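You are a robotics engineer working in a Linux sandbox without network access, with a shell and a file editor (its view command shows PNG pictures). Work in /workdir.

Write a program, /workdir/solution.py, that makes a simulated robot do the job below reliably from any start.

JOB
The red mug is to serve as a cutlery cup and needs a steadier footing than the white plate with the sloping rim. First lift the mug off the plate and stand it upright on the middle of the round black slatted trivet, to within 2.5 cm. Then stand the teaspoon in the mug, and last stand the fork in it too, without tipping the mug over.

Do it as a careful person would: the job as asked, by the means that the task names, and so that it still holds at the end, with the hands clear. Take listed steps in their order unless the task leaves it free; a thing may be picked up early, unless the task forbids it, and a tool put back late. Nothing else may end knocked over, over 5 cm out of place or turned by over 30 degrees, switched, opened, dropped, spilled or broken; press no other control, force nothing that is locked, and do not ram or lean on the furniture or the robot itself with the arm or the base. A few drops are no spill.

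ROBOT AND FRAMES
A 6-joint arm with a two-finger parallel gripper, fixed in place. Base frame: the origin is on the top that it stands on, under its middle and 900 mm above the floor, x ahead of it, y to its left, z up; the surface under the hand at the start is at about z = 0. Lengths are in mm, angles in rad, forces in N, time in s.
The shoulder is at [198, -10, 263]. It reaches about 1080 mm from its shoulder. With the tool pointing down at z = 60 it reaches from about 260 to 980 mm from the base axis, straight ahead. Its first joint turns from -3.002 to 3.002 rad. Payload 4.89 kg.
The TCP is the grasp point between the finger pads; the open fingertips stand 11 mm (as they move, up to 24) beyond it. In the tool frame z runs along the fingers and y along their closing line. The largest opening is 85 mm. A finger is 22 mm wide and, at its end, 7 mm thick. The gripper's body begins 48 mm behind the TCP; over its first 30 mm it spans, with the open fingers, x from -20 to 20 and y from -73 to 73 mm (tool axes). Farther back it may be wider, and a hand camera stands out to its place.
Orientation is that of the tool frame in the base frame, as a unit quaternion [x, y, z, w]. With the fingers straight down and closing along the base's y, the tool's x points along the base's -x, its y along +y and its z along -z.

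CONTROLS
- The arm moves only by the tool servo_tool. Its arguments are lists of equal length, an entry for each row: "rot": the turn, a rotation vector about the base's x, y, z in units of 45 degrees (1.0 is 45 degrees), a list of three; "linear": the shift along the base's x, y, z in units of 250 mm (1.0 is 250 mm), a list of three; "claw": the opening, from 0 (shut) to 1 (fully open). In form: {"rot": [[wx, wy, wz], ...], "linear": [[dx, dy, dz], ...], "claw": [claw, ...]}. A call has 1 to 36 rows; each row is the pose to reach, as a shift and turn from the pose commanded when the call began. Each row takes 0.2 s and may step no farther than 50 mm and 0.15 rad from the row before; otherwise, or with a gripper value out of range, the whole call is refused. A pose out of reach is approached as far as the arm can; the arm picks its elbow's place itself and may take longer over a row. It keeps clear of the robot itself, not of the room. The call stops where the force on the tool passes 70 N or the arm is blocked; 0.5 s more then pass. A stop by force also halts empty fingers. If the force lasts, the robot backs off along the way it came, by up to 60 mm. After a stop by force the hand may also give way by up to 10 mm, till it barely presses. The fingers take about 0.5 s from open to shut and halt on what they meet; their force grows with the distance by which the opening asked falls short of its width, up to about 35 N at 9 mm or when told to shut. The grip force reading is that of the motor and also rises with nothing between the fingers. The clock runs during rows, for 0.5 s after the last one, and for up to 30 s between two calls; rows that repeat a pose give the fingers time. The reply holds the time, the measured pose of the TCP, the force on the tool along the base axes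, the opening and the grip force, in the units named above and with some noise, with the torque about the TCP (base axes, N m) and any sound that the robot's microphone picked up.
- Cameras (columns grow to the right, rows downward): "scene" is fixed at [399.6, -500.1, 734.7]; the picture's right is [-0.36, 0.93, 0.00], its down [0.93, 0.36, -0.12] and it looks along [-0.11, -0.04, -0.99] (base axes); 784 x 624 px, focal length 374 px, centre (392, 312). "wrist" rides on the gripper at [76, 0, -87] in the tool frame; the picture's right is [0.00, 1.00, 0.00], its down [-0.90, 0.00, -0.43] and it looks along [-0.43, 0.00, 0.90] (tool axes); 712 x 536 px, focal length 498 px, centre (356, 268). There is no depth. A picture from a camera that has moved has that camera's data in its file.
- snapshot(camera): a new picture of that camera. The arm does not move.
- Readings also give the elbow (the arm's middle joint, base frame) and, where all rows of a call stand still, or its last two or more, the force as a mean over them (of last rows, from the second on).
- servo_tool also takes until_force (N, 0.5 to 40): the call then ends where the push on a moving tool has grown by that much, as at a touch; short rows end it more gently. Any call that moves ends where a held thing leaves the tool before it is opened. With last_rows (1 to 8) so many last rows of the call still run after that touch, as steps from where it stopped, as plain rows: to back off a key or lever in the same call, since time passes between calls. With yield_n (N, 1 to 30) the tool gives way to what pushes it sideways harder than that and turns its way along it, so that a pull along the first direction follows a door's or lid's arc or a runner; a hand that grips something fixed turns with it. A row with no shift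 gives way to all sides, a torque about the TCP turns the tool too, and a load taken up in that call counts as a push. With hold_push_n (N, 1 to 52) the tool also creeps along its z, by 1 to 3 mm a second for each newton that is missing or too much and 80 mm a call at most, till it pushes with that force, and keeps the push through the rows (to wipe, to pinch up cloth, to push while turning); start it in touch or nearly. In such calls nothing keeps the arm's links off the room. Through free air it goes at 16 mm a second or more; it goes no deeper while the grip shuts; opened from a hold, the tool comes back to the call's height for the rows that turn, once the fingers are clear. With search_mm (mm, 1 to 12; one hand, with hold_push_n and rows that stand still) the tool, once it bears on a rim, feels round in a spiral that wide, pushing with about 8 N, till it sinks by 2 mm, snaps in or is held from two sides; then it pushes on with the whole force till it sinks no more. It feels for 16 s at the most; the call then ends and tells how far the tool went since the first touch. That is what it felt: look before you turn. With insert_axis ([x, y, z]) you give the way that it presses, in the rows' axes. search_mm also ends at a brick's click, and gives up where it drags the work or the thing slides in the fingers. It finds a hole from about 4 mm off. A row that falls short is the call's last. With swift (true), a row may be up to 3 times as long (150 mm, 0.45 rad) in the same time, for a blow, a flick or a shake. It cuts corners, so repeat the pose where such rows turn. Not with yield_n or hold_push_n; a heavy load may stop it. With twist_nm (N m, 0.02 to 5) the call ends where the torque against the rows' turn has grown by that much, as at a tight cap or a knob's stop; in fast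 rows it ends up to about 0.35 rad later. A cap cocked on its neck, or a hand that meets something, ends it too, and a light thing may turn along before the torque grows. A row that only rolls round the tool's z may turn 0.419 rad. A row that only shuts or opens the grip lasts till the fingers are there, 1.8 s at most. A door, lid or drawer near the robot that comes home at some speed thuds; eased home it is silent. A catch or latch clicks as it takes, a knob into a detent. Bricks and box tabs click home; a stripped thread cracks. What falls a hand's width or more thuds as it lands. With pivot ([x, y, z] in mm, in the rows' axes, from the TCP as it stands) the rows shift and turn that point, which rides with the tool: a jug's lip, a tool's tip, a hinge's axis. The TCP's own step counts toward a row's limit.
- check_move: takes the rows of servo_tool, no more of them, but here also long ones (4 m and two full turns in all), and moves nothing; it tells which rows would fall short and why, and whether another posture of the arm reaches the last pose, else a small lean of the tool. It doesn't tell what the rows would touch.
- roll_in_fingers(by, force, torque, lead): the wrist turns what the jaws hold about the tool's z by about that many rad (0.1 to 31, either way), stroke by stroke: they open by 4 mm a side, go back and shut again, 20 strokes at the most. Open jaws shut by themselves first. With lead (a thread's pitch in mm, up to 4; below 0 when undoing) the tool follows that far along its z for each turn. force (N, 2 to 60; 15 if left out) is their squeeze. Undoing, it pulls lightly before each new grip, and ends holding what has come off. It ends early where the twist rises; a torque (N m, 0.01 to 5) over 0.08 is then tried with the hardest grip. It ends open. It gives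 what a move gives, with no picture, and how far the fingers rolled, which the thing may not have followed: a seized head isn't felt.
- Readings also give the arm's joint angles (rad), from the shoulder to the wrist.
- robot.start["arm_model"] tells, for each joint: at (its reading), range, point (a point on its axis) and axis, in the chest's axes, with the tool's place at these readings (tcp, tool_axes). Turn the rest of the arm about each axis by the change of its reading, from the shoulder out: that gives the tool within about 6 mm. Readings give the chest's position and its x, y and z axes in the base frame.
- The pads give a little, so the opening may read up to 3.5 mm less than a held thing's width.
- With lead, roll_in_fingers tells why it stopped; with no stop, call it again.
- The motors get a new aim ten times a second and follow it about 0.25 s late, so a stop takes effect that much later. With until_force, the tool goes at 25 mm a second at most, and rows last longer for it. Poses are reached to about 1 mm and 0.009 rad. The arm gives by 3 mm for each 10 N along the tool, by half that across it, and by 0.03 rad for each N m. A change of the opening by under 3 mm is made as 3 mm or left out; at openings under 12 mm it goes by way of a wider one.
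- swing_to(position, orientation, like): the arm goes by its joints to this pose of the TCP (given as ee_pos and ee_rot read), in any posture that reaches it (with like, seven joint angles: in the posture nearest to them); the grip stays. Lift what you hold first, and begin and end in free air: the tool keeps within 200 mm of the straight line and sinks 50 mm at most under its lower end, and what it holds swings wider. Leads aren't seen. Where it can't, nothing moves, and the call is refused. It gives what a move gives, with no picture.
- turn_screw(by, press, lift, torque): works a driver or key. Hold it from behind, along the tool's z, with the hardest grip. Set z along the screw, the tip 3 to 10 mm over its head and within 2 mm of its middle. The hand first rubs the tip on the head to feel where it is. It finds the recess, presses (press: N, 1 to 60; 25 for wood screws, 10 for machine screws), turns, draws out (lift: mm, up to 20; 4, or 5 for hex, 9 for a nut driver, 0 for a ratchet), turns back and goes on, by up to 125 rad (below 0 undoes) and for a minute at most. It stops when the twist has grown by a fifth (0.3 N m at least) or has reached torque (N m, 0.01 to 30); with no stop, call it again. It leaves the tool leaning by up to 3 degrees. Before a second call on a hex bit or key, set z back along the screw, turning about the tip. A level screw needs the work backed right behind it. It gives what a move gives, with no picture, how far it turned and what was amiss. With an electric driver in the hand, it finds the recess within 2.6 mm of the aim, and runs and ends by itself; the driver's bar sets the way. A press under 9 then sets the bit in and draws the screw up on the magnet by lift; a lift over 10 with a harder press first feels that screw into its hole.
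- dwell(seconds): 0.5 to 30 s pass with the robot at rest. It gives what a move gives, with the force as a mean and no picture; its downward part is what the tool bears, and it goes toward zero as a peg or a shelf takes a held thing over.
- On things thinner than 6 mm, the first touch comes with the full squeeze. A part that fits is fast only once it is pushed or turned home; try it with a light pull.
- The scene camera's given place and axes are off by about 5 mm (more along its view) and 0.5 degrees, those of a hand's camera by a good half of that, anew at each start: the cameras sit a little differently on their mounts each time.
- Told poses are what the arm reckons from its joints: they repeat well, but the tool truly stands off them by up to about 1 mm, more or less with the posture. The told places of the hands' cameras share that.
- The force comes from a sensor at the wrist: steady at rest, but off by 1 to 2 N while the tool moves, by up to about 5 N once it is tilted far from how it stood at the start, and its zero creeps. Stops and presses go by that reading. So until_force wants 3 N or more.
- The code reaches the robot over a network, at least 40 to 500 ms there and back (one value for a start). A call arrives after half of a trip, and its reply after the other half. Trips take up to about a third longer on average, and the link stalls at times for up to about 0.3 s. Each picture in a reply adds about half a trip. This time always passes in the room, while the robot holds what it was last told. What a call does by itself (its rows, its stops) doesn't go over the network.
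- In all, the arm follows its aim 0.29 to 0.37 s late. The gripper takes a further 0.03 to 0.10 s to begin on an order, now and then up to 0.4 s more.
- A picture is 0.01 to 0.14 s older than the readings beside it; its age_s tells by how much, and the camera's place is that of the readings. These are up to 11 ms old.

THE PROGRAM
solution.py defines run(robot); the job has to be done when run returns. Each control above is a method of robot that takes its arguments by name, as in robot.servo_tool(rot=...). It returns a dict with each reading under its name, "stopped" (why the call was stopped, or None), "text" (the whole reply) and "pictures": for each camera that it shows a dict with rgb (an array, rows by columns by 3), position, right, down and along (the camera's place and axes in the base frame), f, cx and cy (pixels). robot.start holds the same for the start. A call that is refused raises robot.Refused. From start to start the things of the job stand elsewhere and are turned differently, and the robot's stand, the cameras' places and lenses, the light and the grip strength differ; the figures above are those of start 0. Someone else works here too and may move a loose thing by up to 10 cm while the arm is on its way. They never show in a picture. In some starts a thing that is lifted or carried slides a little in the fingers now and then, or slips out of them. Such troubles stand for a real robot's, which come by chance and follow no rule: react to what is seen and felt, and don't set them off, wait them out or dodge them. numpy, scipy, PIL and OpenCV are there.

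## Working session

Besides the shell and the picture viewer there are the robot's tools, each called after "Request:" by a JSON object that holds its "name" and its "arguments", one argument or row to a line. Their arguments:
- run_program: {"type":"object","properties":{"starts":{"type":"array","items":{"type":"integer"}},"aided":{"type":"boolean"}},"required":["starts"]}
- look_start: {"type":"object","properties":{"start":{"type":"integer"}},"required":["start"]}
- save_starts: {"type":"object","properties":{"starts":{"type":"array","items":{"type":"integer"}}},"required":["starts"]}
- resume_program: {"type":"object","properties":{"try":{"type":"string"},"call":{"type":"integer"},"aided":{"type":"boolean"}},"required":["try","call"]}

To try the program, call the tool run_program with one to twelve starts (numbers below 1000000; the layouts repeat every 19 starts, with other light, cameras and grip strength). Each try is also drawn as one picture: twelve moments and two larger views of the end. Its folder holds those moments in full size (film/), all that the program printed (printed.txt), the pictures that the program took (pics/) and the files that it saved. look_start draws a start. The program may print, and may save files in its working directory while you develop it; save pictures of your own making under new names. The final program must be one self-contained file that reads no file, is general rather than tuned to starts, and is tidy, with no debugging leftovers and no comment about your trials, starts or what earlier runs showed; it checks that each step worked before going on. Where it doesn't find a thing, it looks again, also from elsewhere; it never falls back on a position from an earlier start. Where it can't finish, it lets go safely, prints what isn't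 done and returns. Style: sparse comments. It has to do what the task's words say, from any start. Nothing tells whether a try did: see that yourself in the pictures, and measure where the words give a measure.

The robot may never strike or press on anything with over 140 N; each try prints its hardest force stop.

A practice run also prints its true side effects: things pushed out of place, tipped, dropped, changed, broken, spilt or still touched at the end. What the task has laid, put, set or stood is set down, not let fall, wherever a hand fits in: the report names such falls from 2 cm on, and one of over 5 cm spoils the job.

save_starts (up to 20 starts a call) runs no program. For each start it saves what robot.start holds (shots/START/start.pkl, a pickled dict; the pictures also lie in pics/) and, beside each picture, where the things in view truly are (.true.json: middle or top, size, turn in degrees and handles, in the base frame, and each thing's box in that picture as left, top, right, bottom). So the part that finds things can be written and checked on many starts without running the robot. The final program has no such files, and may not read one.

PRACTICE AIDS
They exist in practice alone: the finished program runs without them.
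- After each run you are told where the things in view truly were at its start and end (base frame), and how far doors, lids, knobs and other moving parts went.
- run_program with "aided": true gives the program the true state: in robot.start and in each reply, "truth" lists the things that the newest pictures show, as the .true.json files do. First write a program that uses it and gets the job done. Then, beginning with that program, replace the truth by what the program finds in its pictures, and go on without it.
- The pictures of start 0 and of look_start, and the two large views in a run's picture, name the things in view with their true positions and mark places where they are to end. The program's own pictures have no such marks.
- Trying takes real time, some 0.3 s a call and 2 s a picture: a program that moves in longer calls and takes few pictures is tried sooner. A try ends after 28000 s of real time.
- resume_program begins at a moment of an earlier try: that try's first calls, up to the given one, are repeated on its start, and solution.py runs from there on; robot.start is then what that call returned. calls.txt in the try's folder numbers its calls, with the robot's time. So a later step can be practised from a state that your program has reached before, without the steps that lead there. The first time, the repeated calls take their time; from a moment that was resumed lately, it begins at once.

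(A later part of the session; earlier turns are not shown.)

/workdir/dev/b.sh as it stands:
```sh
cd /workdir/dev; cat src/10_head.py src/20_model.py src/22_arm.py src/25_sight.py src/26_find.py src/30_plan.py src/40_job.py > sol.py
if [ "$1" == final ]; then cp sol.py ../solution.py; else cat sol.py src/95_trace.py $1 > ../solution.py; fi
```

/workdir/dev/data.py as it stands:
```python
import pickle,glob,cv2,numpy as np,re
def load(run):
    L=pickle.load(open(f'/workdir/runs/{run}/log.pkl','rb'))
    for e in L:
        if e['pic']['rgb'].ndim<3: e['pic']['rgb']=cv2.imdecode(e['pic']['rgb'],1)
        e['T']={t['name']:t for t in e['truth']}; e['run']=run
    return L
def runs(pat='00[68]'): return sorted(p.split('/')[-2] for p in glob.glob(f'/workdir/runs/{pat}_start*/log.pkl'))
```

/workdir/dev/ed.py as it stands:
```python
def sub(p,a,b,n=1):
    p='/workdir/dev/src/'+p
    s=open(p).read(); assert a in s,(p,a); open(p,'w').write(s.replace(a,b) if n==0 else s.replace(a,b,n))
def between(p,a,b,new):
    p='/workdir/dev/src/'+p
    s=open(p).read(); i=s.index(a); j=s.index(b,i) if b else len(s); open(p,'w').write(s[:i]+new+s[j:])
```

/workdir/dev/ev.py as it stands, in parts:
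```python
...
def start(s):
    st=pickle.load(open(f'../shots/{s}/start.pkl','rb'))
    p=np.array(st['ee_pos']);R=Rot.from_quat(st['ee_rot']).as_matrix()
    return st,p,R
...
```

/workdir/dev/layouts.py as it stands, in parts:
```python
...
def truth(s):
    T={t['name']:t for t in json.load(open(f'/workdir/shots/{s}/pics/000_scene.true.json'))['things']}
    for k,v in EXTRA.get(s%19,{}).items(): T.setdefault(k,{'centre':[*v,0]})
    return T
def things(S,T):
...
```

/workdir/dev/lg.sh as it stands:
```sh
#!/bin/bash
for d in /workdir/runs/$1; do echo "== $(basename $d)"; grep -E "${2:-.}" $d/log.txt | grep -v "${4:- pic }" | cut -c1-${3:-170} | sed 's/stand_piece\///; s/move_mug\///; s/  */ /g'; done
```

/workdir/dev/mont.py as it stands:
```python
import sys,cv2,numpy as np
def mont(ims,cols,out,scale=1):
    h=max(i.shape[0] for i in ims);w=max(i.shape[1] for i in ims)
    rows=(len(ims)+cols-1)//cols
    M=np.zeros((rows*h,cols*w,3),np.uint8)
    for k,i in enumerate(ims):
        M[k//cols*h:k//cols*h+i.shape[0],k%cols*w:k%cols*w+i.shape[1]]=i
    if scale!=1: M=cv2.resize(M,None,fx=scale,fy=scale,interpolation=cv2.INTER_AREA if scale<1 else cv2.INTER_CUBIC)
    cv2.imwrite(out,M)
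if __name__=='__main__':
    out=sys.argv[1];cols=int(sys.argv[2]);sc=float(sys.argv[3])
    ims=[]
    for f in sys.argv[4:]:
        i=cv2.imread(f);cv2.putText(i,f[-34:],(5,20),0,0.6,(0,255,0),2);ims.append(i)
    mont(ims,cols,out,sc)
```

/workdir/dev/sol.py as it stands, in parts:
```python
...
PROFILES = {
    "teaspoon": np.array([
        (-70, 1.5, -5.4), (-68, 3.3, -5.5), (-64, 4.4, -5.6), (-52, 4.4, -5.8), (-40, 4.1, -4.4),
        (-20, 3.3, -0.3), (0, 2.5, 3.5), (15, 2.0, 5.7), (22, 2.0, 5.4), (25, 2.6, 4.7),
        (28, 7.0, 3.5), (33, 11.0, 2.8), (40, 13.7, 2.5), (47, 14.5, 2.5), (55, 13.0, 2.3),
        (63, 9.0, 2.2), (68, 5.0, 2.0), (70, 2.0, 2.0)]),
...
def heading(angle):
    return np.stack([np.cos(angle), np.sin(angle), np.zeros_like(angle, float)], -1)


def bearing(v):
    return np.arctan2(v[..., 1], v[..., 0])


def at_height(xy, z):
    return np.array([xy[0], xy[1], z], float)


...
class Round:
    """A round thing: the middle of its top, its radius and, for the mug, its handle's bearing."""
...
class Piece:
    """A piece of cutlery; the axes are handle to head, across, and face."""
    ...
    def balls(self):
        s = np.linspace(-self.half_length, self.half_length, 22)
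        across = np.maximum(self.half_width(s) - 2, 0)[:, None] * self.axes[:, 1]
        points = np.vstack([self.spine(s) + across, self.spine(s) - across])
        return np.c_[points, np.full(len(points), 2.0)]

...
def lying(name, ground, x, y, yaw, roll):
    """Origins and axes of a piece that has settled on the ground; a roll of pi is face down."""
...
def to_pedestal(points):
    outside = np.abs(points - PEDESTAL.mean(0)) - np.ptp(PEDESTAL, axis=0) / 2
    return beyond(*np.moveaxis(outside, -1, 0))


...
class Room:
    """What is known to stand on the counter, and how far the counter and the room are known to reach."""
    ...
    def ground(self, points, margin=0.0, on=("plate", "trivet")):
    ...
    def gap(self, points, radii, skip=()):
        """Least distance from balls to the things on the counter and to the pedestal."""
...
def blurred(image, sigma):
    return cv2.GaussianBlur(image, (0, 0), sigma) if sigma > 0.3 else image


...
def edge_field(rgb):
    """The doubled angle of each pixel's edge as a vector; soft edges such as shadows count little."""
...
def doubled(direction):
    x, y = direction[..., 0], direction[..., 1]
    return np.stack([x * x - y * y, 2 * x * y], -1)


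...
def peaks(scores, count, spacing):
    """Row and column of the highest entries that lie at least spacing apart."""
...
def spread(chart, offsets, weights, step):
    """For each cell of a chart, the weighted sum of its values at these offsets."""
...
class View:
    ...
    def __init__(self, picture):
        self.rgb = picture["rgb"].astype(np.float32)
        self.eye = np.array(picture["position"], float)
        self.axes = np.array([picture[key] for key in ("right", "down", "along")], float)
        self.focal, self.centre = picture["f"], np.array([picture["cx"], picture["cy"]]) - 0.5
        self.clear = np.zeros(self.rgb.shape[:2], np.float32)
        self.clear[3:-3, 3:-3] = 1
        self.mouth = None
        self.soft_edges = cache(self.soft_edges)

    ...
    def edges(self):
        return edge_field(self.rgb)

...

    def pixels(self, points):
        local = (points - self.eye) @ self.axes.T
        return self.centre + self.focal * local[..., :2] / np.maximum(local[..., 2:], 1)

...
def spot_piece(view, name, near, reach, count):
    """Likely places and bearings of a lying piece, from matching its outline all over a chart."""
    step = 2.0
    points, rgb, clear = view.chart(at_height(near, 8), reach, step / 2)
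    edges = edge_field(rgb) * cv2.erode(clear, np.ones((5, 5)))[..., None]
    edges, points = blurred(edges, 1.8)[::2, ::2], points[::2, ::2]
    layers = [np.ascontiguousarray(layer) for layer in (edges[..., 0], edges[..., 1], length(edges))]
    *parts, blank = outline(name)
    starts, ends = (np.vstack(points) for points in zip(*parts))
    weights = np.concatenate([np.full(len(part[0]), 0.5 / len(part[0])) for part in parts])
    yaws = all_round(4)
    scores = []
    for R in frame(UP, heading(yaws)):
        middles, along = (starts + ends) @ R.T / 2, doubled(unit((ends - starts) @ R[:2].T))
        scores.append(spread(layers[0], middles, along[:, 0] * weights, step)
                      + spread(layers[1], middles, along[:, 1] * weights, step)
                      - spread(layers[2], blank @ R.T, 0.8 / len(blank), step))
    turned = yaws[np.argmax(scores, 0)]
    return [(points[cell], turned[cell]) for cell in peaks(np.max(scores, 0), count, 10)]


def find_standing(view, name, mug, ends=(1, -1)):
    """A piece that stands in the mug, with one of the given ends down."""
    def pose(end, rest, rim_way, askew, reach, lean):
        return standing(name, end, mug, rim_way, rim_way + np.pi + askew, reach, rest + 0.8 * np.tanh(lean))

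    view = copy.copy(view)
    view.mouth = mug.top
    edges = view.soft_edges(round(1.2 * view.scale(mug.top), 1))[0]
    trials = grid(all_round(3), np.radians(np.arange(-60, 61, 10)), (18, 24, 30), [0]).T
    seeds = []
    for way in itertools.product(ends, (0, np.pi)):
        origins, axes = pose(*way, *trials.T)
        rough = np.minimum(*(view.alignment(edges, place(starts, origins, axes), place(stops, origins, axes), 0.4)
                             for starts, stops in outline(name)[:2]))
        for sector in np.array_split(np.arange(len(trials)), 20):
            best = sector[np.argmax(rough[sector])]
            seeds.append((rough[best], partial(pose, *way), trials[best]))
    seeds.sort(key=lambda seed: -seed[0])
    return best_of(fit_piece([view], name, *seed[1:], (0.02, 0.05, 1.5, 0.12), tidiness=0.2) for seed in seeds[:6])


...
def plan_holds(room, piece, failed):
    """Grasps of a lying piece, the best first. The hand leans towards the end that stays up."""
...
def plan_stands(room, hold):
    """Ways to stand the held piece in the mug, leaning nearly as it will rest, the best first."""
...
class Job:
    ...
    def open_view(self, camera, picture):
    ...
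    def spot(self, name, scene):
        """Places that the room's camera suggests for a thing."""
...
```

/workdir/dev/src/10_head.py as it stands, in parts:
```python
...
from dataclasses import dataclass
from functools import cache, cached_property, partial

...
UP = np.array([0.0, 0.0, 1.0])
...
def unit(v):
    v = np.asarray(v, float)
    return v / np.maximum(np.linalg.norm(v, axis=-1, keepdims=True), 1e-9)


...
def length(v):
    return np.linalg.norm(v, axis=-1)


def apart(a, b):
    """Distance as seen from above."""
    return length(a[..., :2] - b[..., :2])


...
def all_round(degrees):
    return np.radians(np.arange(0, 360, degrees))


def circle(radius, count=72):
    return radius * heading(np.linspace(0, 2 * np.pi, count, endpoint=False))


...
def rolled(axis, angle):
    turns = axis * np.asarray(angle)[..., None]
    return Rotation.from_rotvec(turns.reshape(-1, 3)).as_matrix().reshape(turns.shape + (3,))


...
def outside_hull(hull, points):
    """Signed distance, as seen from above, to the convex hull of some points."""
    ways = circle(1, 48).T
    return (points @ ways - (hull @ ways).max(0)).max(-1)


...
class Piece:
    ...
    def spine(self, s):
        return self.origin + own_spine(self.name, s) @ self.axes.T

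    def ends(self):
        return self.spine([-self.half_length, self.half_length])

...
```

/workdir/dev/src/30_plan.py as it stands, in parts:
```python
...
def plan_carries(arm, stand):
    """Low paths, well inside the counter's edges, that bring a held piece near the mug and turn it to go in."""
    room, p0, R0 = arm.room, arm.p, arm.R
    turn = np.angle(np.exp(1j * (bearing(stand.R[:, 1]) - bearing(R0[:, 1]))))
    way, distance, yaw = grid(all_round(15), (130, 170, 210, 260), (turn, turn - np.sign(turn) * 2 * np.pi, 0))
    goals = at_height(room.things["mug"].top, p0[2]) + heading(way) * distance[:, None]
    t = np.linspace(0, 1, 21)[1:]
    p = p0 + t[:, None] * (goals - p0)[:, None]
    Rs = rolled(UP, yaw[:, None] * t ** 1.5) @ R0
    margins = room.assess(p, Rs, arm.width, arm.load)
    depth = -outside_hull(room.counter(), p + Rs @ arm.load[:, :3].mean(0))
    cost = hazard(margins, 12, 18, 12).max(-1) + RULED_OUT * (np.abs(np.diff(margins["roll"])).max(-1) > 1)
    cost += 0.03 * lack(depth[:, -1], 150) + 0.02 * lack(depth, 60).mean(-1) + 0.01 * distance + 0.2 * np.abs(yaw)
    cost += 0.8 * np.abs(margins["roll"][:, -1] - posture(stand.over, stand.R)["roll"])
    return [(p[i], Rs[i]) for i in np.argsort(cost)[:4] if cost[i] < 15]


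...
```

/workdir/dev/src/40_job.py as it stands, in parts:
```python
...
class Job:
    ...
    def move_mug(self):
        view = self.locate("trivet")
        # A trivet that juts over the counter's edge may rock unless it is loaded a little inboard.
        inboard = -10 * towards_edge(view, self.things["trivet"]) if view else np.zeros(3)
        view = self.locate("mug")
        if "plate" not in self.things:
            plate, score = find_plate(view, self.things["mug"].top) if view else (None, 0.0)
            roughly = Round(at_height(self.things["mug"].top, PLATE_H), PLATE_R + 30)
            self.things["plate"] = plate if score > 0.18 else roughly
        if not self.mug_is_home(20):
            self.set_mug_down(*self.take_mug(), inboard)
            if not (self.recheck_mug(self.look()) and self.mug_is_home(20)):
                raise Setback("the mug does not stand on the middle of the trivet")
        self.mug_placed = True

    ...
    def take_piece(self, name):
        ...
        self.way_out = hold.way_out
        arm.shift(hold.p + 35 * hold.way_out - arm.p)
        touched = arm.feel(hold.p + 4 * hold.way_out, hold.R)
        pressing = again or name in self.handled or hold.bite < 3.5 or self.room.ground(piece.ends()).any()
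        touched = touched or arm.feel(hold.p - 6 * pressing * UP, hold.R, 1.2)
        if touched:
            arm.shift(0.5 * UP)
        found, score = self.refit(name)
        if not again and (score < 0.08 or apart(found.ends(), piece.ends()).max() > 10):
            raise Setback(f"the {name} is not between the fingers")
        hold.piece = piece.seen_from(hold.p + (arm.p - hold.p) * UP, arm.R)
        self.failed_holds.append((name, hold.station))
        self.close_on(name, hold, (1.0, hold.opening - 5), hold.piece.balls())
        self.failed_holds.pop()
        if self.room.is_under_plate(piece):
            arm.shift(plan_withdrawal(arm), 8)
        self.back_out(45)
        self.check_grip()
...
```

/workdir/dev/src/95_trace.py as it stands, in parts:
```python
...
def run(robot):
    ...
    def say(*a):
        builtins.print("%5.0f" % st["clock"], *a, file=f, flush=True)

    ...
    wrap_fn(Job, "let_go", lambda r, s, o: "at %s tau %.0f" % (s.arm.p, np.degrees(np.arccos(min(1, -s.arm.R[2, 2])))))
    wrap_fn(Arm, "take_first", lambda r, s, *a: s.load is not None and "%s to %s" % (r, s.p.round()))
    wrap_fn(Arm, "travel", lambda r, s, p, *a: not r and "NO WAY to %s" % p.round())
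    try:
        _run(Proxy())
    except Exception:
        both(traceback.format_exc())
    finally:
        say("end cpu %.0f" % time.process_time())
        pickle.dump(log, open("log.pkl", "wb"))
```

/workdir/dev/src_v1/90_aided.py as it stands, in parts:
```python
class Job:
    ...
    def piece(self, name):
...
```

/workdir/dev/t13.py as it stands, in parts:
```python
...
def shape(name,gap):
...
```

```bash
cd /workdir/dev && cat > e1.py <<'EOF'
from ed import *
sub('10_head.py','''    ways = circle(1, 48).T
    return (points @ ways - (hull @ ways).max(0)).max(-1)
''','''    x, y = (np.ascontiguousarray(points[..., i]) for i in (0, 1))
    return reduce(np.maximum, (x * way[0] + y * way[1] - (hull @ way).max() for way in circle(1, 48)))
''')
sub('10_head.py','import cache, cached_property, partial','import cache, partial, reduce')
between('25_sight.py','        self.soft_edges = cache','    def pixels','''        self.edges = {}

    def soft_edges(self, sigma):
        """The blurred edge field and its strength."""
        if sigma not in self.edges:
            field = blurred(self.soft_edges(0)[0], sigma) if sigma else edge_field(self.rgb)
            self.edges[sigma] = field, length(field)
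        return self.edges[sigma]

''')
between('26_find.py','''    yaws = all_round(4)''','def find_standing','''    best, yaws = np.zeros((2, *edges.shape[:2]))
    for yaw in all_round(4):
        R = rolled(UP, yaw)
        middles, along = (starts + ends) @ R.T / 2, doubled(unit((ends - starts) @ R[:2].T))
        scores = (spread(layers[0], middles, along[:, 0] * weights, step)
                  + spread(layers[1], middles, along[:, 1] * weights, step)
                  - spread(layers[2], blank @ R.T, 0.8 / len(blank), step))
        yaws[scores > best] = yaw
        best = np.maximum(best, scores)
    return [(points[cell], yaws[cell]) for cell in peaks(best, count, 10)]


''')
sub('30_plan.py','t = np.linspace(0, 1, 21)[1:]','t = np.linspace(0, 1, 17)[1:]')
sub('95_trace.py','say("end cpu %.0f" % time.process_time())','import resource; say("end cpu %.0f rss %.0f" % (time.process_time(), resource.getrusage(0).ru_maxrss / 1024))')
EOF
python e1.py; ./b.sh; python - <<'EOF'
import resource,runpy,time,pickle
import numpy as np
runpy.run_path('t32.py'); print(resource.getrusage(0).ru_maxrss/1024)
from sol import *
st=pickle.load(open('../shots/3/start.pkl','rb'))
class Rb: start=st
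t=time.time(); j=Job(Rb); print(time.time()-t,resource.getrusage(0).ru_maxrss/1024)
t=time.time(); print(j.spot('fork',j.open_view('scene',st['pictures']['scene']))[:2]); print(time.time()-t,resource.getrusage(0).ru_maxrss/1024)
EOF
rm -rf ../runs/00*/pics ../runs/01[0-2]*/pics; ./lg.sh '021_start3[57]' 'examine|approach|refit|close_on|##|STOP' 130 ' pic \|raise' | sed 's/stopped in row//; s/the held thing left the tool; the commande//; s/the force on the tool changed by as much//';  ./lg.sh '021_start29' 'examine|approach|refit|close_on|##|STOP' 130 ' pic \|raise' | sed 's/stopped in row//; s/the held thing left the tool; the commande//; s/the force on the tool changed by as much//'
```

```text
-1 12 0.5
0.32346510887145996 [array([643.,  22.,  71.]), array([643.,  22.,  71.]), array([664.,  -5.,  71.]), array([664.,  -5.,  71.])]
118.640625
0.28502821922302246 147.66015625
== 021_start35
 16 close_on mug w 77.2 off [ 0. -0. 0.5] tau 0
 26 STOP  6:  a [] at [ 568.7 -322.8 102.8] w 77.2 F [0.1, 0.1, -1.0]
 38 examine fork 0.54 err [ 0.4 0.2 -2.2] face 1.0 tilt 0
 47 examine teaspoon 0.44 err [-0.3 -1.5 2. ] face 1.0 tilt 0
 55 approach end -1 s 12 tilt 20 roll 0 side -1 open 23 bite 9.3 cost 0.3
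 55 refit teaspoon 0.40 err [-0.3 -0.1 2.3] face 1.0 tilt 0 moved 1.9
 64 refit teaspoon 0.35 err [-0.6 1.8 2.3] face 1.0 tilt 0 moved 4.6
 67 close_on teaspoon w 5.9 off [0.4 0. 0.5] tau 20
 69 STOP  6:  [] at [351.8 -76.8 72.5] w 0.0 F [0.3, -1.4, -0.9]
 69 ## Setback:  6: the held thing left the tool.
 82 examine teaspoon 0.53 err [-0. -0.6 2.5] face 1.0 tilt 13
 91 approach end -1 s 12 tilt 20 roll 0 side 1 open 23 bite 9.7 cost 0.0
 91 refit teaspoon 0.40 err [-3.1 1.4 2.9] face 1.0 tilt 13 moved 4.5
 105 STOP  7:  a [] at [328.6 -57. 26.2] w 23.5 F [0.2, -1.2, 0.5]
 107 refit teaspoon 0.35 err [0.3 1.2 3.2] face 1.0 tilt 13 moved 3.5
 115 close_on teaspoon w 6.5 off [-0.2 0.1 -0.4] tau 20
 180 examine fork 0.62 err [-3.5 -1.4 -2.2] face 1.0 tilt 0
 200 approach end -1 s 6 tilt 10 roll 0 side 1 open 24 bite 8.4 cost 1.5
 200 refit fork 0.54 err [ 0.1 1.4 -2.2] face 1.0 tilt 0 moved 4.9
 210 STOP  4:  a [] at [ 228.9 -240. 27.9] w 24.3 F [0.0, 0.2, 2.0]
 211 refit fork 0.25 err [ 9.4 3.4 -11.4] face 0.9 tilt 12 moved 44.1
 211 ## Setback: the fork is not between the fingers.
 220 examine fork 0.57 err [-0.7 0.1 -2.1] face 1.0 tilt 0
 229 approach end -1 s 6 tilt 28 roll -0 side 1 open 24 bite 7.7 cost 0.4
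 229 refit fork 0.40 err [ 0.3 0.4 -2. ] face 1.0 tilt 0 moved 1.4
 239 refit fork 0.50 err [ 1. -0.1 -2.1] face 1.0 tilt 0 moved 1.0
 242 close_on fork w 7.3 off [ 0.3 -0.1 0.3] tau 28
 272 ## Done: the mug stands 8 mm from the trivet's middle, with the teaspoon and the fork in it.
== 021_start37
 20 close_on mug w 77.2 off [-0.5 0.3 0.3] tau 0
 30 STOP  9:  a [] at [ 284.5 -619.9 93.4] w 77.2 F [-0.1, 0.4, -1.8]
 44 examine fork 0.25 err [-119.9 174.5 45.4] face 1.0 tilt 0
 49 examine fork 0.25 err [ 447.7 -183.9 -79.8] face 0.9 tilt 0
 66 examine fork 0.58 err [-2.8 -0.4 -2.3] face 1.0 tilt 0
 77 examine teaspoon 0.46 err [ 1.4 -0.7 2.1] face 1.0 tilt 0
 100 approach end -1 s 12 tilt 20 roll -0 side 1 open 23 bite 9.3 cost 0.0
 100 refit teaspoon 0.37 err [-1.4 0.2 1.9] face 1.0 tilt 0 moved 3.4
 111 refit teaspoon 0.02 err [25.5 77.2 27.8] face 1.0 tilt 13 moved 2.7
 111 ## Setback: the teaspoon is not between the fingers.
 161 examine teaspoon 0.43 err [-1. 1.2 3.3] face 1.0 tilt 13
 180 approach end 1 s -20 tilt 44 roll 0 side 1 open 26 bite 5.0 cost 2.7
 180 refit teaspoon 0.22 err [ 1.6 -0.4 2.6] face 1.0 tilt 13 moved 3.3
 190 refit teaspoon 0.18 err [2.5 0.3 2.5] face 1.0 tilt 13 moved 2.3
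 193 close_on teaspoon w 7.2 off [0.2 0. 0.5] tau 44
 232 examine fork 0.60 err [-1.5 -0.4 -2.1] face 1.0 tilt 0
 242 approach end -1 s 6 tilt 20 roll 19 side 1 open 16 bite 2.5 cost 6.7
 242 refit fork 0.54 err [-0.6 1.1 -2.4] face 1.0 tilt 0 moved 2.2
 252 STOP  7:  a [] at [ 57.6 -277.5 29.5] w 16.4 F [-0.6, 0.5, 0.7]
 254 refit fork 0.49 err [-0.1 1.5 -2.4] face 1.0 tilt 0 moved 1.8
 258 close_on fork w 6.8 off [-0.1 -0.1 -0.6] tau 28
 286 ## Done: the mug stands 13 mm from the trivet's middle, with the teaspoon and the fork in it.
== 021_start29
 21 close_on mug w 77.2 off [-0.4 0.1 0.3] tau 0
 31 STOP  9:  a [] at [514.5 40.7 92. ] w 77.2 F [-0.1, -0.5, -2.1]
 42 examine fork 0.55 err [-0.2 0. -2.3] face 1.0 tilt 0
 51 examine teaspoon 0.54 err [-1.1 -0.6 2. ] face 1.0 tilt 0
 62 approach end -1 s 12 tilt 36 roll -0 side 1 open 23 bite 9.9 cost 0.4
 62 refit teaspoon 0.39 err [-2.5 -0.9 2. ] face 1.0 tilt 0 moved 1.5
 70 refit teaspoon 0.24 err [-2.7 -0.4 1.9] face 1.0 tilt 0 moved 0.6
 73 close_on teaspoon w 5.9 off [ 0.9 -0.5 0.1] tau 36
 75 STOP  6:  [] at [349.7 36.9 71.8] w 0.0 F [-1.1, -0.9, -0.8]
 75 ## Setback:  6: the held thing left the tool.
 88 examine teaspoon 0.55 err [-1.1 -2. 3.3] face 1.0 tilt 18
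 103 approach end -1 s 12 tilt 36 roll -0 side 1 open 23 bite 10.7 cost 0.6
 103 refit teaspoon 0.39 err [-1.9 -0.9 3.2] face 1.0 tilt 18 moved 1.7
 120 STOP  7:  a [] at [345.7 37. 25.6] w 23.1 F [-1.3, -1.1, 0.5]
 122 refit teaspoon 0.26 err [-0.9 -0.8 3. ] face 1.0 tilt 18 moved 1.0
 130 close_on teaspoon w 5.9 off [ 0.3 -0.7 -0.7] tau 36
 196 examine fork 0.62 err [-2.1 -1.1 -2.3] face 1.0 tilt 0
 209 approach end -1 s 6 tilt 36 roll 0 side -1 open 24 bite 8.0 cost 0.7
 209 refit fork 0.55 err [-0.5 -0.9 -2.4] face 1.0 tilt 0 moved 1.8
 219 refit fork 0.05 err [ 75.2 55.7 -20. ] face 0.9 tilt 0 moved 11.3
 219 ## Setback: the fork is not between the fingers.
 234 examine fork 0.58 err [ 0. -0.3 -2.3] face 1.0 tilt 0
 277 approach end -1 s 6 tilt 20 roll -28 side 1 open 16 bite -0.3 cost 12.5
 277 refit fork 0.57 err [-3. -0.7 -2.3] face 1.0 tilt 0 moved 3.9
 287 STOP  7:  a [] at [199.5 16.3 29.5] w 16.1 F [-1.1, 1.2, 0.0]
 288 refit fork 0.46 err [ 2.3 3.1 -2.1] face 1.0 tilt 0 moved 13.6
 288 ## Setback: the fork is not between the fingers.
 298 examine fork 0.61 err [-0.1 -0.8 -2.3] face 1.0 tilt 0
 322 approach end -1 s 6 tilt 20 roll -28 side 1 open 16 bite -0.2 cost 12.4
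 322 refit fork 0.58 err [-2.8 -0.7 -2.3] face 1.0 tilt 0 moved 3.1
 332 STOP  6:  a [] at [199.6 15.8 29.7] w 16.1 F [-0.8, 1.3, 0.7]
 333 refit fork 0.47 err [ 2. 3.4 -2.3] face 1.0 tilt 0 moved 13.9
 337 close_on fork w 2.9 off [ 0.2 -1. 1.3] tau 36
 343 STOP  10: the held thing left the tool; the command [] at [322.7 -51.7 66.6] w 0.0 F [-1.7, 0.5, -0.6]
 343 ## Setback:  10: the held thing left the tool.
 359 examine fork 0.64 err [-1.2 -2.1 -2. ] face 1.0 tilt 0
 371 approach end -1 s 6 tilt 44 roll -0 side 1 open 24 bite 9.7 cost 1.1
 371 refit fork 0.35 err [-1.2 -1. -2.3] face 1.0 tilt 0 moved 1.8
 381 STOP  6:  a [] at [289.5 -34.1 24.6] w 24.0 F [-2.1, -1.0, -0.4]
 383 refit fork 0.17 err [-4.2 -1.5 -2.3] face 1.0 tilt 0 moved 3.1
 386 close_on fork w 7.3 off [-0.4 -0.3 -1. ] tau 44
 416 ## Done: the mug stands 13 mm from the trivet's middle, with the teaspoon and the fork in it.AttributeError: 'NoneType' object has no attribute 'cos'

The above exception was the direct cause of the following exception:

Traceback (most recent call last):
  File "<stdin>", line 8, in <module>
  File "/workdir/dev/sol.py", line 1184, in spot
    spots = spot_piece(self.without_mug(scene), name, centre, apart(counter, centre).max(), 10)
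                       ~~~~~~~~~~~~~~~~^^^^^^^
  File "/workdir/dev/sol.py", line 1173, in without_mug
    return view.without(mug_blocks(self.things["mug"]))
                        ~~~~~~~~~~^^^^^^^^^^^^^^^^^^^^
  File "/workdir/dev/sol.py", line 722, in mug_blocks
    return [body, place(ear, mug.top, frame(UP, heading(mug.handle)))]
                                                ~~~~~~~^^^^^^^^^^^^
  File "/workdir/dev/sol.py", line 83, in heading
    return np.stack([np.cos(angle), np.sin(angle), np.zeros_like(angle, float)], -1)
                     ~~~~~~^^^^^^^
TypeError: loop of ufunc does not support argument 0 of type NoneType which has no callable cos method
```

```bash
cd /workdir/dev && grep -E " pic .*refit" ../runs/021_start29/log.txt | cut -c1-12,60-120 | tr '\n' ';'; grep -E " pic .*refit" ../runs/021_start35/log.txt | cut -c1-12,60-120| tr '\n' ';'; cat > pick2.py <<'EOF'
import sys,cv2
from data import *
from mont import mont
ims=[]
for a in sys.argv[3:]:
    run,idx=a.split(':'); L=load(run)
    for i in map(int,idx.split(',')):
        e=L[i]; im=e['pic']['rgb'][:,:,::-1].copy(); cv2.putText(im,f"{run[4:]} {i} {e['tag'].split('/')[-1]}",(5,25),0,0.8,(0,255,0),2); ims.append(cv2.resize(im,(712,536)))
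n=int(sys.argv[1])
while len(ims)%n: ims.append(ims[0]*0)
mont(ims,n,'a.png',float(sys.argv[2]))
EOF
```

```text
   62 pic 12 36. 101.];   70 pic 13 36.  27.];  103 pic 16 38. 101.];  122 pic 17 37.  26.];  209 pic 21-43. 102.];  219 pic 22-44.  27.];  277 pic 25  1.  92.];  288 pic 26 16.  30.];  322 pic 28  1.  93.];  333 pic 29 16.  30.];  371 pic 32-33. 100.];  383 pic 33-34.  25.];   55 pic 12-78. 102.];   64 pic 13-77.  28.];   91 pic 16-59. 102.];  107 pic 17-57.  26.];  200 pic 21 -235.  101.];  211 pic 22 -240.   28.];  229 pic 24 -197.  102.];  239 pic 25 -198.   28.];
```

```bash
cd /workdir/dev && python pick2.py 3 0.6 021_start29:25,26,29 021_start35:21,22,23
```

```text
(no output)
```

View /workdir/dev/a.png

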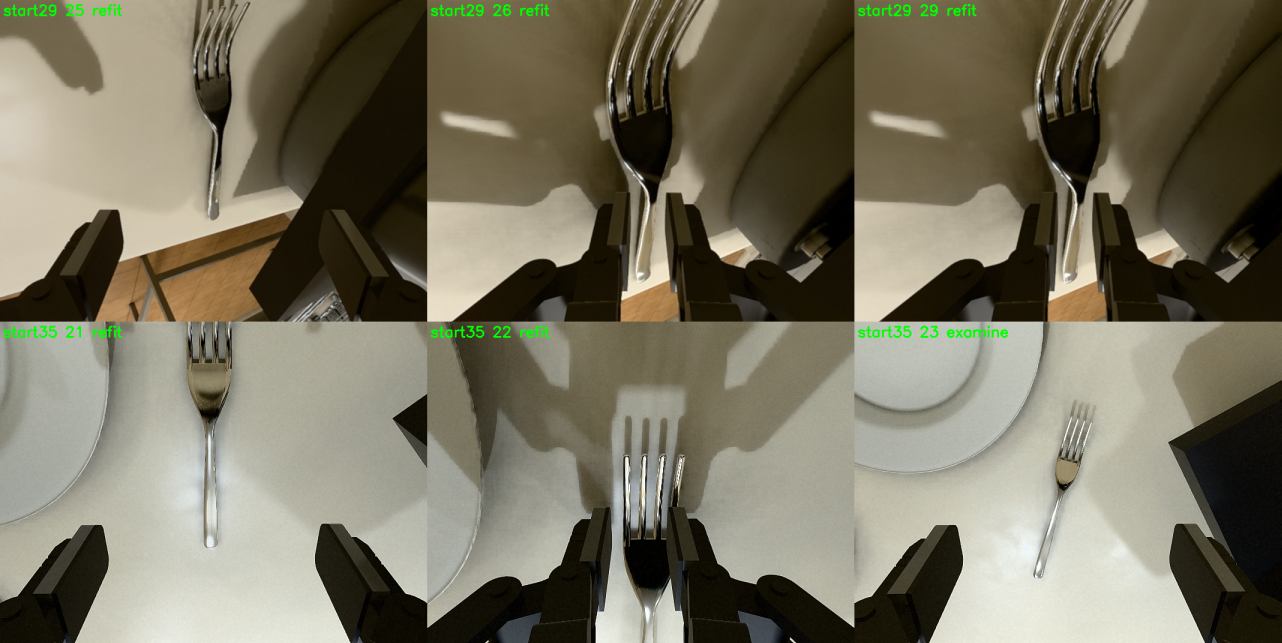

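```bash
cd /workdir/dev && cat layouts.py | head -30; cat > t36.py <<'EOF'
from sol import *
from layouts import *
import pickle,sys
rng=np.random.default_rng(1)
def mkroom(s):
    st=pickle.load(open('../shots/%d/start.pkl'%s,'rb'))
    room=Room(np.array(st['ee_pos']),np.array(st['pictures']['scene']['position']))
    room.things.update(things(s)); return room
print(things(3))
EOF
python t36.py | cut -c1-600
```

```text
import json,pickle,numpy as np
EXTRA={2:{'egg cup':(220,-200)},5:{'dinner plate':(675,-200),'egg cup':(455,-320)},10:{'egg cup':(300,-350)},11:{'dinner plate':(720,-80),'egg cup':(500,-200)},15:{'egg cup':(346,-350)},16:{'dinner plate':(300,-405),'egg cup':(60,-335)},18:{}}
def truth(s):
    T={t['name']:t for t in json.load(open(f'/workdir/shots/{s}/pics/000_scene.true.json'))['things']}
    for k,v in EXTRA.get(s%19,{}).items(): T.setdefault(k,{'centre':[*v,0]})
    return T
def things(S,T):
    m=T['mug']; y=np.radians(m['yaw']); o={}
    o['mug']=S.Round(S.at_height(np.array(m['centre'])-18.5*S.heading(y),m['foot_top_z'][1]),39,y)
    o['trivet']=S.Round(S.at_height(T['trivet']['centre'],18),90)
    if 'dinner plate' in T:o['plate']=S.Round(S.at_height(T['dinner plate']['centre'],25),134)
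    if 'egg cup' in T:o['egg cup']=S.Round(S.at_height(T['egg cup']['centre'],62),25)
    for n in ('teaspoon','fork'):
        if n in T:o[n]=S.Piece(n,S.at_height(T[n]['centre'],0),S.frame(S.UP,S.heading(np.radians(T[n]['yaw']))))
    return oTraceback (most recent call last):
  File "/workdir/dev/t36.py", line 9, in <module>
    print(things(3))
          ~~~~~~^^^
TypeError: things() missing 1 required positional argument: 'T'
```

```bash
cd /workdir/dev && cat > t36.py <<'EOF'
import sol
from sol import *
from layouts import *
import pickle,sys
def mkroom(s):
    st=pickle.load(open('../shots/%d/start.pkl'%s,'rb'))
    room=Room(np.array(st['ee_pos']),np.array(st['pictures']['scene']['position']))
    th=things(sol,truth(s)); room.things.update(th)
    th=room.things; th['mug']=Round(at_height(th['trivet'].top,113),39,th['mug'].handle)
    for n in PROFILES:
        if n in th: th[n]=lay(room,n,th[n].origin,bearing(th[n].axes[:,0]))
    return room
def lay(room,n,c,yaw,roll=0):
    o,a=lying(n,room.ground,*np.array([[c[0],c[1],yaw,roll]]).T); return Piece(n,o[0],a[0])
def samples(seed,N):
    rng=np.random.default_rng(seed)
    while N:
        s=rng.integers(19); n=rng.choice(list(PROFILES)); room=mkroom(s)
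        if n not in room.things or 'plate' not in room.things: continue
        pc=room.things.pop(n)
        if n=='fork': room.things.pop('teaspoon',None)
        q=lay(room,n,pc.origin+rng.uniform(40,100)*heading(rng.uniform(0,7)),bearing(pc.axes[:,0])+rng.uniform(-.3,.3))
        b=q.balls()[:,:3]
        ped=to_pedestal(b*[1,1,0]+80*UP).min()
        if ped<10 or room.ground(b,10).any() or room.gap(b,2)<10: continue
        room.things[n]=q; N-=1
        yield s,n,room,q,ped
if __name__=='__main__':
    bad=0
    for s,n,room,q,ped in samples(int(sys.argv[1]),150):
        H=plan_holds(room,q,[])
        opts=[(h.cost+st.cost,h) for h in H[:3] for st in plan_stands(room,h)[:1]]
        h=min(opts,key=lambda o:o[0])[1] if opts else None
        if h is None or h.bite<2 or h.cost>8:
            print(s,n,q.origin.round(),'ped %.0f'%ped,'NONE %d'%len(H) if h is None else 'st %d bite %.1f cost %.1f'%(h.station,h.bite,h.cost),flush=True)
EOF
(python t36.py 1 > o1.txt &  python t36.py 2 > o2.txt; wait); cat o1.txt o2.txt
```

```text
2 fork [209. -29.   7.] ped 54 st 6 bite 0.2 cost 10.3
2 fork [226. -13.   7.] ped 57 st 6 bite 2.5 cost 8.9
1 fork [ 192. -153.    7.] ped 26 st 6 bite 1.7 cost 6.4
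```

```bash
cd /workdir/dev && ./lg.sh '021_start3[2-9]' 'find_trivet|fit_held|take_first|let_go' 100 | awk '/==/{n=0} n++<11' | tr '\n' ';' | sed 's/==/\n==/g; s/find_//g; s/fit_//g'
```

```text
== 021_start32; 0 trivet 0.76 at [743. 37. 18.]; 4 trivet 0.97 err [-0.6 -2.6]; 23 held_mug 0.88 err [ 3.1 -0.2 -6.4] tilt 0; 29 take_first True to [733. 37. 123.]; 29 held_mug 0.87 err [ 3.1 -0.3 -6.8] tilt 1; 29 trivet 0.96 err [ 1. -2.4]; 32 held_mug 0.86 err [ 2.6 -0.1 -3.8] tilt 0; 32 trivet 0.95 err [ 2.2 -1.4]; 34 let_go at [733.1 36.9 92.8] tau 0; 36 trivet 0.96 err [ 0. -1.6];
== 021_start34; 0 trivet 0.96 at [509. 65. 18.]; 2 trivet 0.93 err [ 2.1 -2. ]; 25 held_mug 0.89 err [ 0.5 0.4 -1.4] tilt 0; 36 trivet 0.93 err [ 1. -0.3]; 55 held_mug 0.92 err [ 0.8 -0.2 -0.6] tilt 0; 61 take_first True to [515. 57. 119.]; 61 held_mug 0.93 err [ 0.9 -0.2 -1.1] tilt 0; 61 trivet 0.88 err [ 3.2 -2.1]; 64 held_mug 0.91 err [ 0.5 -1.3 -1.6] tilt 0; 64 trivet 0.89 err [ 5. -1.3];
== 021_start35; 0 trivet 0.93 at [ 574. -320. 18.]; 4 trivet 0.96 err [ 0.9 -1.8]; 18 held_mug 0.90 err [ 1.2 1.3 -0.7] tilt 0; 24 take_first True to [ 569. -322. 118.]; 24 held_mug 0.79 err [-2.8 2.9 -1.6] tilt 3; 24 trivet 0.97 err [-0.3 -1.8]; 26 held_mug 0.75 err [-3.2 3.6 -1.7] tilt 3; 26 trivet 0.95 err [ 0.5 -3. ]; 28 let_go at [ 568.7 -322.8 102.7] tau 0; 30 trivet 0.96 err [-2.5 -1. ];
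== 021_start36; 0 trivet 0.91 at [651. 55. 18.]; 3 trivet 0.97 err [ 0.4 -3.6]; 22 held_mug 0.88 err [ 1. -0.3 -0.8] tilt 0; 28 take_first True to [644. 66. 119.]; 28 held_mug 0.89 err [ 3. -1.1 -4.3] tilt 0; 28 trivet 0.93 err [ 1.4 -2.4]; 31 held_mug 0.88 err [ 1.9 -0.1 -0.5] tilt 0; 31 trivet 0.92 err [ 1.4 -2.2]; 33 let_go at [643.8 65.9 93.3] tau 0; 35 trivet 0.92 err [ 0.2 -2.2];
== 021_start37; 0 trivet 0.94 at [ 294. -621. 18.]; 6 trivet 0.96 err [-3.1 -0.8]; 22 held_mug 0.89 err [ 0.1 -0.1 -0.8] tilt 0; 28 take_first True to [ 285. -619. 119.]; 28 held_mug 0.88 err [-0.9 0.4 -0.2] tilt 0; 28 trivet 0.95 err [-2.9 0.2]; 30 held_mug 0.89 err [ 0.5 -0.1 -1.3] tilt 1; 30 trivet 0.94 err [-2.7 -2.6]; 32 let_go at [ 284.5 -619.9 93.4] tau 1; 35 trivet 0.96 err [-2.9 0.4];
== 021_start38; 0 trivet 0.92 at [ 480. -401. 18.]; 5 trivet 0.94 err [-2.1 -6.8]; 21 held_mug 0.88 err [ 1. -0.7 -1.6] tilt 0; 27 take_first True to [ 476. -406. 118.]; 27 held_mug 0.91 err [-1. 1.4 -1.8] tilt 1; 27 trivet 0.85 err [ 0.7 -3.6]; 29 held_mug 0.93 err [-0.9 2.6 -1.8] tilt 2; 29 trivet 0.86 err [ 0.7 -3.8]; 31 let_go at [ 475.8 -407. 97.1] tau 0; 33 trivet 0.87 err [ 0.3 -3.6];
== 021_start39; 0 trivet 0.95 at [564. 90. 18.]; 4 trivet 0.96 err [-1. -2.2]; 29 held_mug 0.87 err [ 0.3 -0.8 -0.5] tilt 0; 36 take_first True to [564. 86. 118.]; 36 held_mug 0.88 err [ 1.7 -0.4 -4.6] tilt 1; 36 trivet 0.94 err [ 0.8 -2. ]; 40 held_mug 0.88 err [ 1.5 -0.5 -3.2] tilt 0; 40 trivet 0.94 err [ 1.6 -2.2]; 43 let_go at [563.5 85.6 92.1] tau 0; 45 trivet 0.96 err [ 0.4 -1.2];
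```

```bash
cd /workdir/dev && cat > e1.py <<'EOF'
from ed import *
J='40_job.py'
sub(J,'-10 * towards_edge','-8 * towards_edge')
sub(J,'''        if not again and (score < 0.08 or apart(found.ends(), piece.ends()).max() > 10):
''','''        astray = apart(found.spine(hold.station), piece.spine(hold.station)) > 9
        if not again and (score < 0.08 or astray or apart(found.ends(), piece.ends()).max() > 20):
''')
EOF
python e1.py; ./b.sh
```

```text
(no output)
```

Request:
{"name": "run_program", "arguments": {
  "starts": [32,34,36,40,41,50],
  "aided": true
}}

```text
start 32: the program ran to its end; ended at 284 s after 158 calls; force stops 0; side effects: none; picture: runs/022_start32/film.png
truly, at the start (base frame, mm): mug middle [548.0, -256.0, 54.0], turned -180.0 degrees; trivet middle [734.0, 39.0, 9.0], turned -5.0 degrees; teaspoon middle [378.0, -23.0, 7.0], turned 174.0 degrees; clean mug top [566.0, -256.0, 13.0], turned -180.0 degrees; fork middle [298.0, -225.0, 11.0], turned -82.0 degrees
truly, at the end (base frame, mm): mug middle [715.0, 37.0, 66.0], turned 180.0 degrees; trivet middle [734.0, 39.0, 9.0], turned -5.0 degrees; teaspoon middle [748.0, 36.0, 87.0], turned 180.0 degrees; clean mug top [732.0, 36.0, 25.0], turned 180.0 degrees; fork middle [749.0, 37.0, 110.0], turned -1.0 degrees; dinner plate middle [584.0, -230.0, 13.0], turned 180.0 degrees
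Setback: stopped in row 6: the held thing left the tool.
Setback: the mug has slid in the fingers.
Setback: stopped in row 9: the held thing left the tool.
Done: the mug stands 1 mm from the trivet's middle, with the teaspoon and the fork in it.

start 34: the program ran to its end; ended at 392 s after 290 calls; force stops 0; side effects: clean mug tipped; picture: runs/022_start34/film.png
truly, at the start (base frame, mm): mug middle [545.0, -250.0, 54.0], turned -180.0 degrees; trivet middle [510.0, 67.0, 9.0], turned -80.0 degrees; teaspoon middle [350.0, -131.0, 7.0], turned 115.0 degrees; clean mug top [563.0, -250.0, 13.0], turned -180.0 degrees; fork middle [297.0, -292.0, 11.0], turned -179.0 degrees; dinner plate middle [566.0, -230.0, 13.0], turned 180.0 degrees; egg cup middle [346.0, -350.0, 31.0], turned 180.0 degrees
truly, at the end (base frame, mm): mug middle [531.0, -149.0, 49.0], turned 177.0 degrees; trivet middle [510.0, 67.0, 9.0], turned -80.0 degrees; teaspoon middle [350.0, -131.0, 7.0], turned 115.0 degrees; clean mug top [551.0, -188.0, 42.0], turned 177.0 degrees; fork middle [297.0, -292.0, 11.0], turned -179.0 degrees; dinner plate middle [566.0, -230.0, 13.0], turned 180.0 degrees
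Setback: the mug has slid in the fingers.
Setback: stopped in row 8: the held thing left the tool.
Setback: the mug is nowhere to be seen.
Setback: the mug is nowhere to be seen.
Setback: the mug is nowhere to be seen.
Setback: the mug is nowhere to be seen.
Not done: stand the mug on the trivet; stand the teaspoon in the mug; stand the fork in the mug.

start 36: the program ran to its end; ended at 328 s after 161 calls; force stops 0; side effects: none; picture: runs/022_start36/film.png
truly, at the start (base frame, mm): mug middle [659.0, -208.0, 54.0], turned -180.0 degrees; trivet middle [641.0, 69.0, 9.0], turned -83.0 degrees; teaspoon middle [423.0, 60.0, 7.0], turned 92.0 degrees; clean mug top [677.0, -208.0, 13.0], turned -180.0 degrees; fork middle [305.0, -156.0, 11.0], turned -110.0 degrees; dinner plate middle [676.0, -180.0, 13.0], turned 180.0 degrees; egg cup middle [456.0, -300.0, 31.0], turned 180.0 degrees
truly, at the end (base frame, mm): mug middle [623.0, 67.0, 66.0], turned -180.0 degrees; trivet middle [641.0, 69.0, 9.0], turned -83.0 degrees; teaspoon middle [640.0, 73.0, 84.0], turned 96.0 degrees; clean mug top [641.0, 67.0, 25.0], turned -180.0 degrees; fork middle [637.0, 41.0, 105.0], turned -80.0 degrees; dinner plate middle [676.0, -180.0, 13.0], turned 180.0 degrees
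Setback: stopped in row 6: the held thing left the tool.
Setback: stopped in row 6: the held thing left the tool.
Setback: stopped in row 6: the held thing left the tool.
Setback: stopped in row 6: the held thing left the tool.
Done: the mug stands 0 mm from the trivet's middle, with the teaspoon and the fork in it.

start 40: the program ran to its end; ended at 157 s after 81 calls; force stops 0; side effects: none; picture: runs/022_start40/film.png
truly, at the start (base frame, mm): mug middle [419.0, -88.0, 54.0], turned -180.0 degrees; trivet middle [575.0, 197.0, 9.0], turned 123.0 degrees; teaspoon middle [286.0, 217.0, 7.0], turned -99.0 degrees; fork middle [242.0, 28.0, 11.0], turned 91.0 degrees; dinner plate middle [440.0, -80.0, 13.0], turned 180.0 degrees
truly, at the end (base frame, mm): mug middle [560.0, 196.0, 66.0], turned -178.0 degrees; trivet middle [575.0, 197.0, 9.0], turned 123.0 degrees; teaspoon middle [579.0, 217.0, 88.0], turned -108.0 degrees; fork middle [564.0, 218.0, 104.0], turned 117.0 degrees; dinner plate middle [440.0, -80.0, 13.0], turned 180.0 degrees
Done: the mug stands 1 mm from the trivet's middle, with the teaspoon and the fork in it.

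start 41: the program ran to its end; ended at 164 s after 82 calls; force stops 0; side effects: none; picture: runs/022_start41/film.png
truly, at the start (base frame, mm): mug middle [612.0, -259.0, 54.0], turned -180.0 degrees; trivet middle [759.0, 30.0, 9.0], turned 14.0 degrees; teaspoon middle [458.0, 76.0, 7.0], turned -134.0 degrees; clean mug top [630.0, -259.0, 13.0], turned -180.0 degrees; fork middle [358.0, -162.0, 11.0], turned -146.0 degrees; dinner plate middle [620.0, -281.0, 13.0], turned 180.0 degrees
truly, at the end (base frame, mm): mug middle [745.0, 28.0, 66.0], turned -180.0 degrees; trivet middle [759.0, 30.0, 9.0], turned 14.0 degrees; teaspoon middle [769.0, 26.0, 84.0], turned -53.0 degrees; clean mug top [763.0, 28.0, 25.0], turned -180.0 degrees; fork middle [769.0, 2.0, 105.0], turned -61.0 degrees; dinner plate middle [620.0, -281.0, 13.0], turned -180.0 degrees
Done: the mug stands 2 mm from the trivet's middle, with the teaspoon and the fork in it.

start 50: the program ran to its end; ended at 164 s after 84 calls; force stops 0; side effects: none; picture: runs/022_start50/film.png
truly, at the start (base frame, mm): mug middle [532.0, -231.0, 54.0], turned -180.0 degrees; trivet middle [752.0, 87.0, 9.0], turned 91.0 degrees; teaspoon middle [365.0, 41.0, 7.0], turned -129.0 degrees; clean mug top [550.0, -231.0, 13.0], turned -180.0 degrees; fork middle [305.0, -106.0, 11.0], turned -24.0 degrees; dinner plate middle [589.0, -230.0, 13.0], turned -180.0 degrees
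truly, at the end (base frame, mm): mug middle [742.0, 79.0, 66.0], turned 180.0 degrees; trivet middle [752.0, 87.0, 9.0], turned 91.0 degrees; teaspoon middle [768.0, 89.0, 83.0], turned -91.0 degrees; clean mug top [760.0, 79.0, 25.0], turned 180.0 degrees; fork middle [767.0, 54.0, 105.0], turned -56.0 degrees
Done: the mug stands 9 mm from the trivet's middle, with the teaspoon and the fork in it.
```

```bash
cd /workdir/dev && grep "end cpu" ../runs/022*/log.txt; cat > chk.py <<'EOF'
import sys,glob,os,re
from data import *
import numpy as np
for d in sorted(glob.glob('../runs/'+sys.argv[1])):
    run=os.path.basename(d)
    try: L=load(run)
    except Exception: print(run,'no log'); continue
    T={t['name']:t for t in L[-1]['truth']}
    txt=open(d+'/log.txt').read()
    try: print(run,'off %.0f'%np.hypot(*(np.array(T['clean mug']['top'])-T['trivet']['centre'])[:2]),'tilt',T['mug']['tilt'],'feet',T['teaspoon']['foot_top_z'][0],T['fork']['foot_top_z'][0],'stand',re.findall(r'find_standing \w+ (\S+)',txt),'pics',len(L),txt.split('end ')[-1].strip())
    except KeyError as e: print(run,'missing',e)
EOF
python chk.py '022*'
```

```text
../runs/022_start32/log.txt:  284 end cpu 74 rss 256
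../runs/022_start34/log.txt:  392 end cpu 19 rss 205
../runs/022_start36/log.txt:  328 end cpu 95 rss 233
../runs/022_start40/log.txt:  157 end cpu 36 rss 220
../runs/022_start41/log.txt:  164 end cpu 39 rss 269
../runs/022_start50/log.txt:  163 end cpu 40 rss 245
022_start32 off 4 tilt 0 feet 23.0 23.0 stand ['0.47', '0.50'] pics 41 cpu 74 rss 256
022_start34 off 258 tilt 71 feet 0.0 0.0 stand [] pics 100 cpu 19 rss 205
022_start36 off 2 tilt 0 feet 22.0 23.0 stand ['0.31', '0.41'] pics 38 cpu 95 rss 233
022_start40 missing 'clean mug'
022_start41 off 4 tilt 0 feet 23.0 22.0 stand ['0.39', '0.44'] pics 22 cpu 39 rss 269
022_start50 off 11 tilt 0 feet 18.0 23.0 stand ['0.40', '0.39'] pics 22 cpu 40 rss 245
```

```bash
cd /workdir/dev && ./lg.sh '022_start3[24]' 'held_mug|close_on mug|##|STOP|take_first' 130 ' pic \|raise' | head -34 | sed 's/stopped in row//; s/the held thing left the tool; the commande//; s/the force on the tool changed by as much//'; python pick2.py 3 0.6 022_start34:4,9,12
```

```text
== 022_start32
 21 close_on mug w 77.3 off [ 0.6 -0.2 0.1] tau 0
 23 fit_held_mug 0.86 err [ 2.2 -0.4 -4.2] tilt 0
 27 STOP  6:  [] at [ 628.2 -149.1 120.3] w 66.0 F [0.2, 0.9, 0.1]
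 27 ## Setback:  6: the held thing left the tool.
 45 close_on mug w 77.3 off [ 0. -0.5 0.6] tau 0
 47 fit_held_mug 0.51 err [-0.7 0.1 -1.5] tilt 1
 47 ## Setback: the mug has slid in the fingers.
 51 STOP  5:  a [] at [ 597.6 -195.5 108.5] w 77.5 F [0.1, 0.8, -1.3]
 71 close_on mug w 77.3 off [-0. 0.1 0.6] tau 0
 73 fit_held_mug 0.87 err [ 2.7 -0. -6. ] tilt 0
 79 take_first True to [732. 35. 124.]
 79 fit_held_mug 0.87 err [ 2.2 -0.6 -3.3] tilt 0
 82 STOP  11:  [] at [732.9 35.3 93.7] w 77.3 F [0.5, 0.8, -1.0]
 82 fit_held_mug 0.86 err [ 1.6 -0.7 -3. ] tilt 0
 168 take_first True to [568. -8. 72.]
 173 take_first True to [757. 36. 230.]
 218 STOP  9:  [] at [ 384.9 -125.4 71.5] w 0.0 F [-1.0, 0.9, 0.0]
 218 ## Setback:  9: the held thing left the tool.
 253 STOP  6:  a [] at [ 350.6 -134.8 26.4] w 24.8 F [0.2, 1.5, 1.0]
 264 take_first True to [619. -29. 72.]
 270 take_first True to [754. 36. 243.]
 284 ## Done: the mug stands 1 mm from the trivet's middle, with the teaspoon and the fork in it.
== 022_start34
 23 close_on mug w 77.5 off [0.6 0.5 0. ] tau 0
 25 fit_held_mug 0.66 err [ 0.4 -0.2 -0.3] tilt 0
 25 ## Setback: the mug has slid in the fingers.
 29 STOP  5:  a [] at [ 564.8 -249.5 106.4] w 77.5 F [-0.4, -0.3, -3.3]
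 52 close_on mug w 77.3 off [-0.2 0.1 1. ] tau 0
 54 fit_held_mug 0.91 err [ 0.8 0.2 -1.2] tilt 0
 58 STOP  8:  [] at [541.5 -98.6 118.5] w 66.5 F [-0.4, -1.0, -0.4]
 58 ## Setback:  8: the held thing left the tool.
 138 ## Setback: the mug is nowhere to be seen.
 219 ## Setback: the mug is nowhere to be seen.
```

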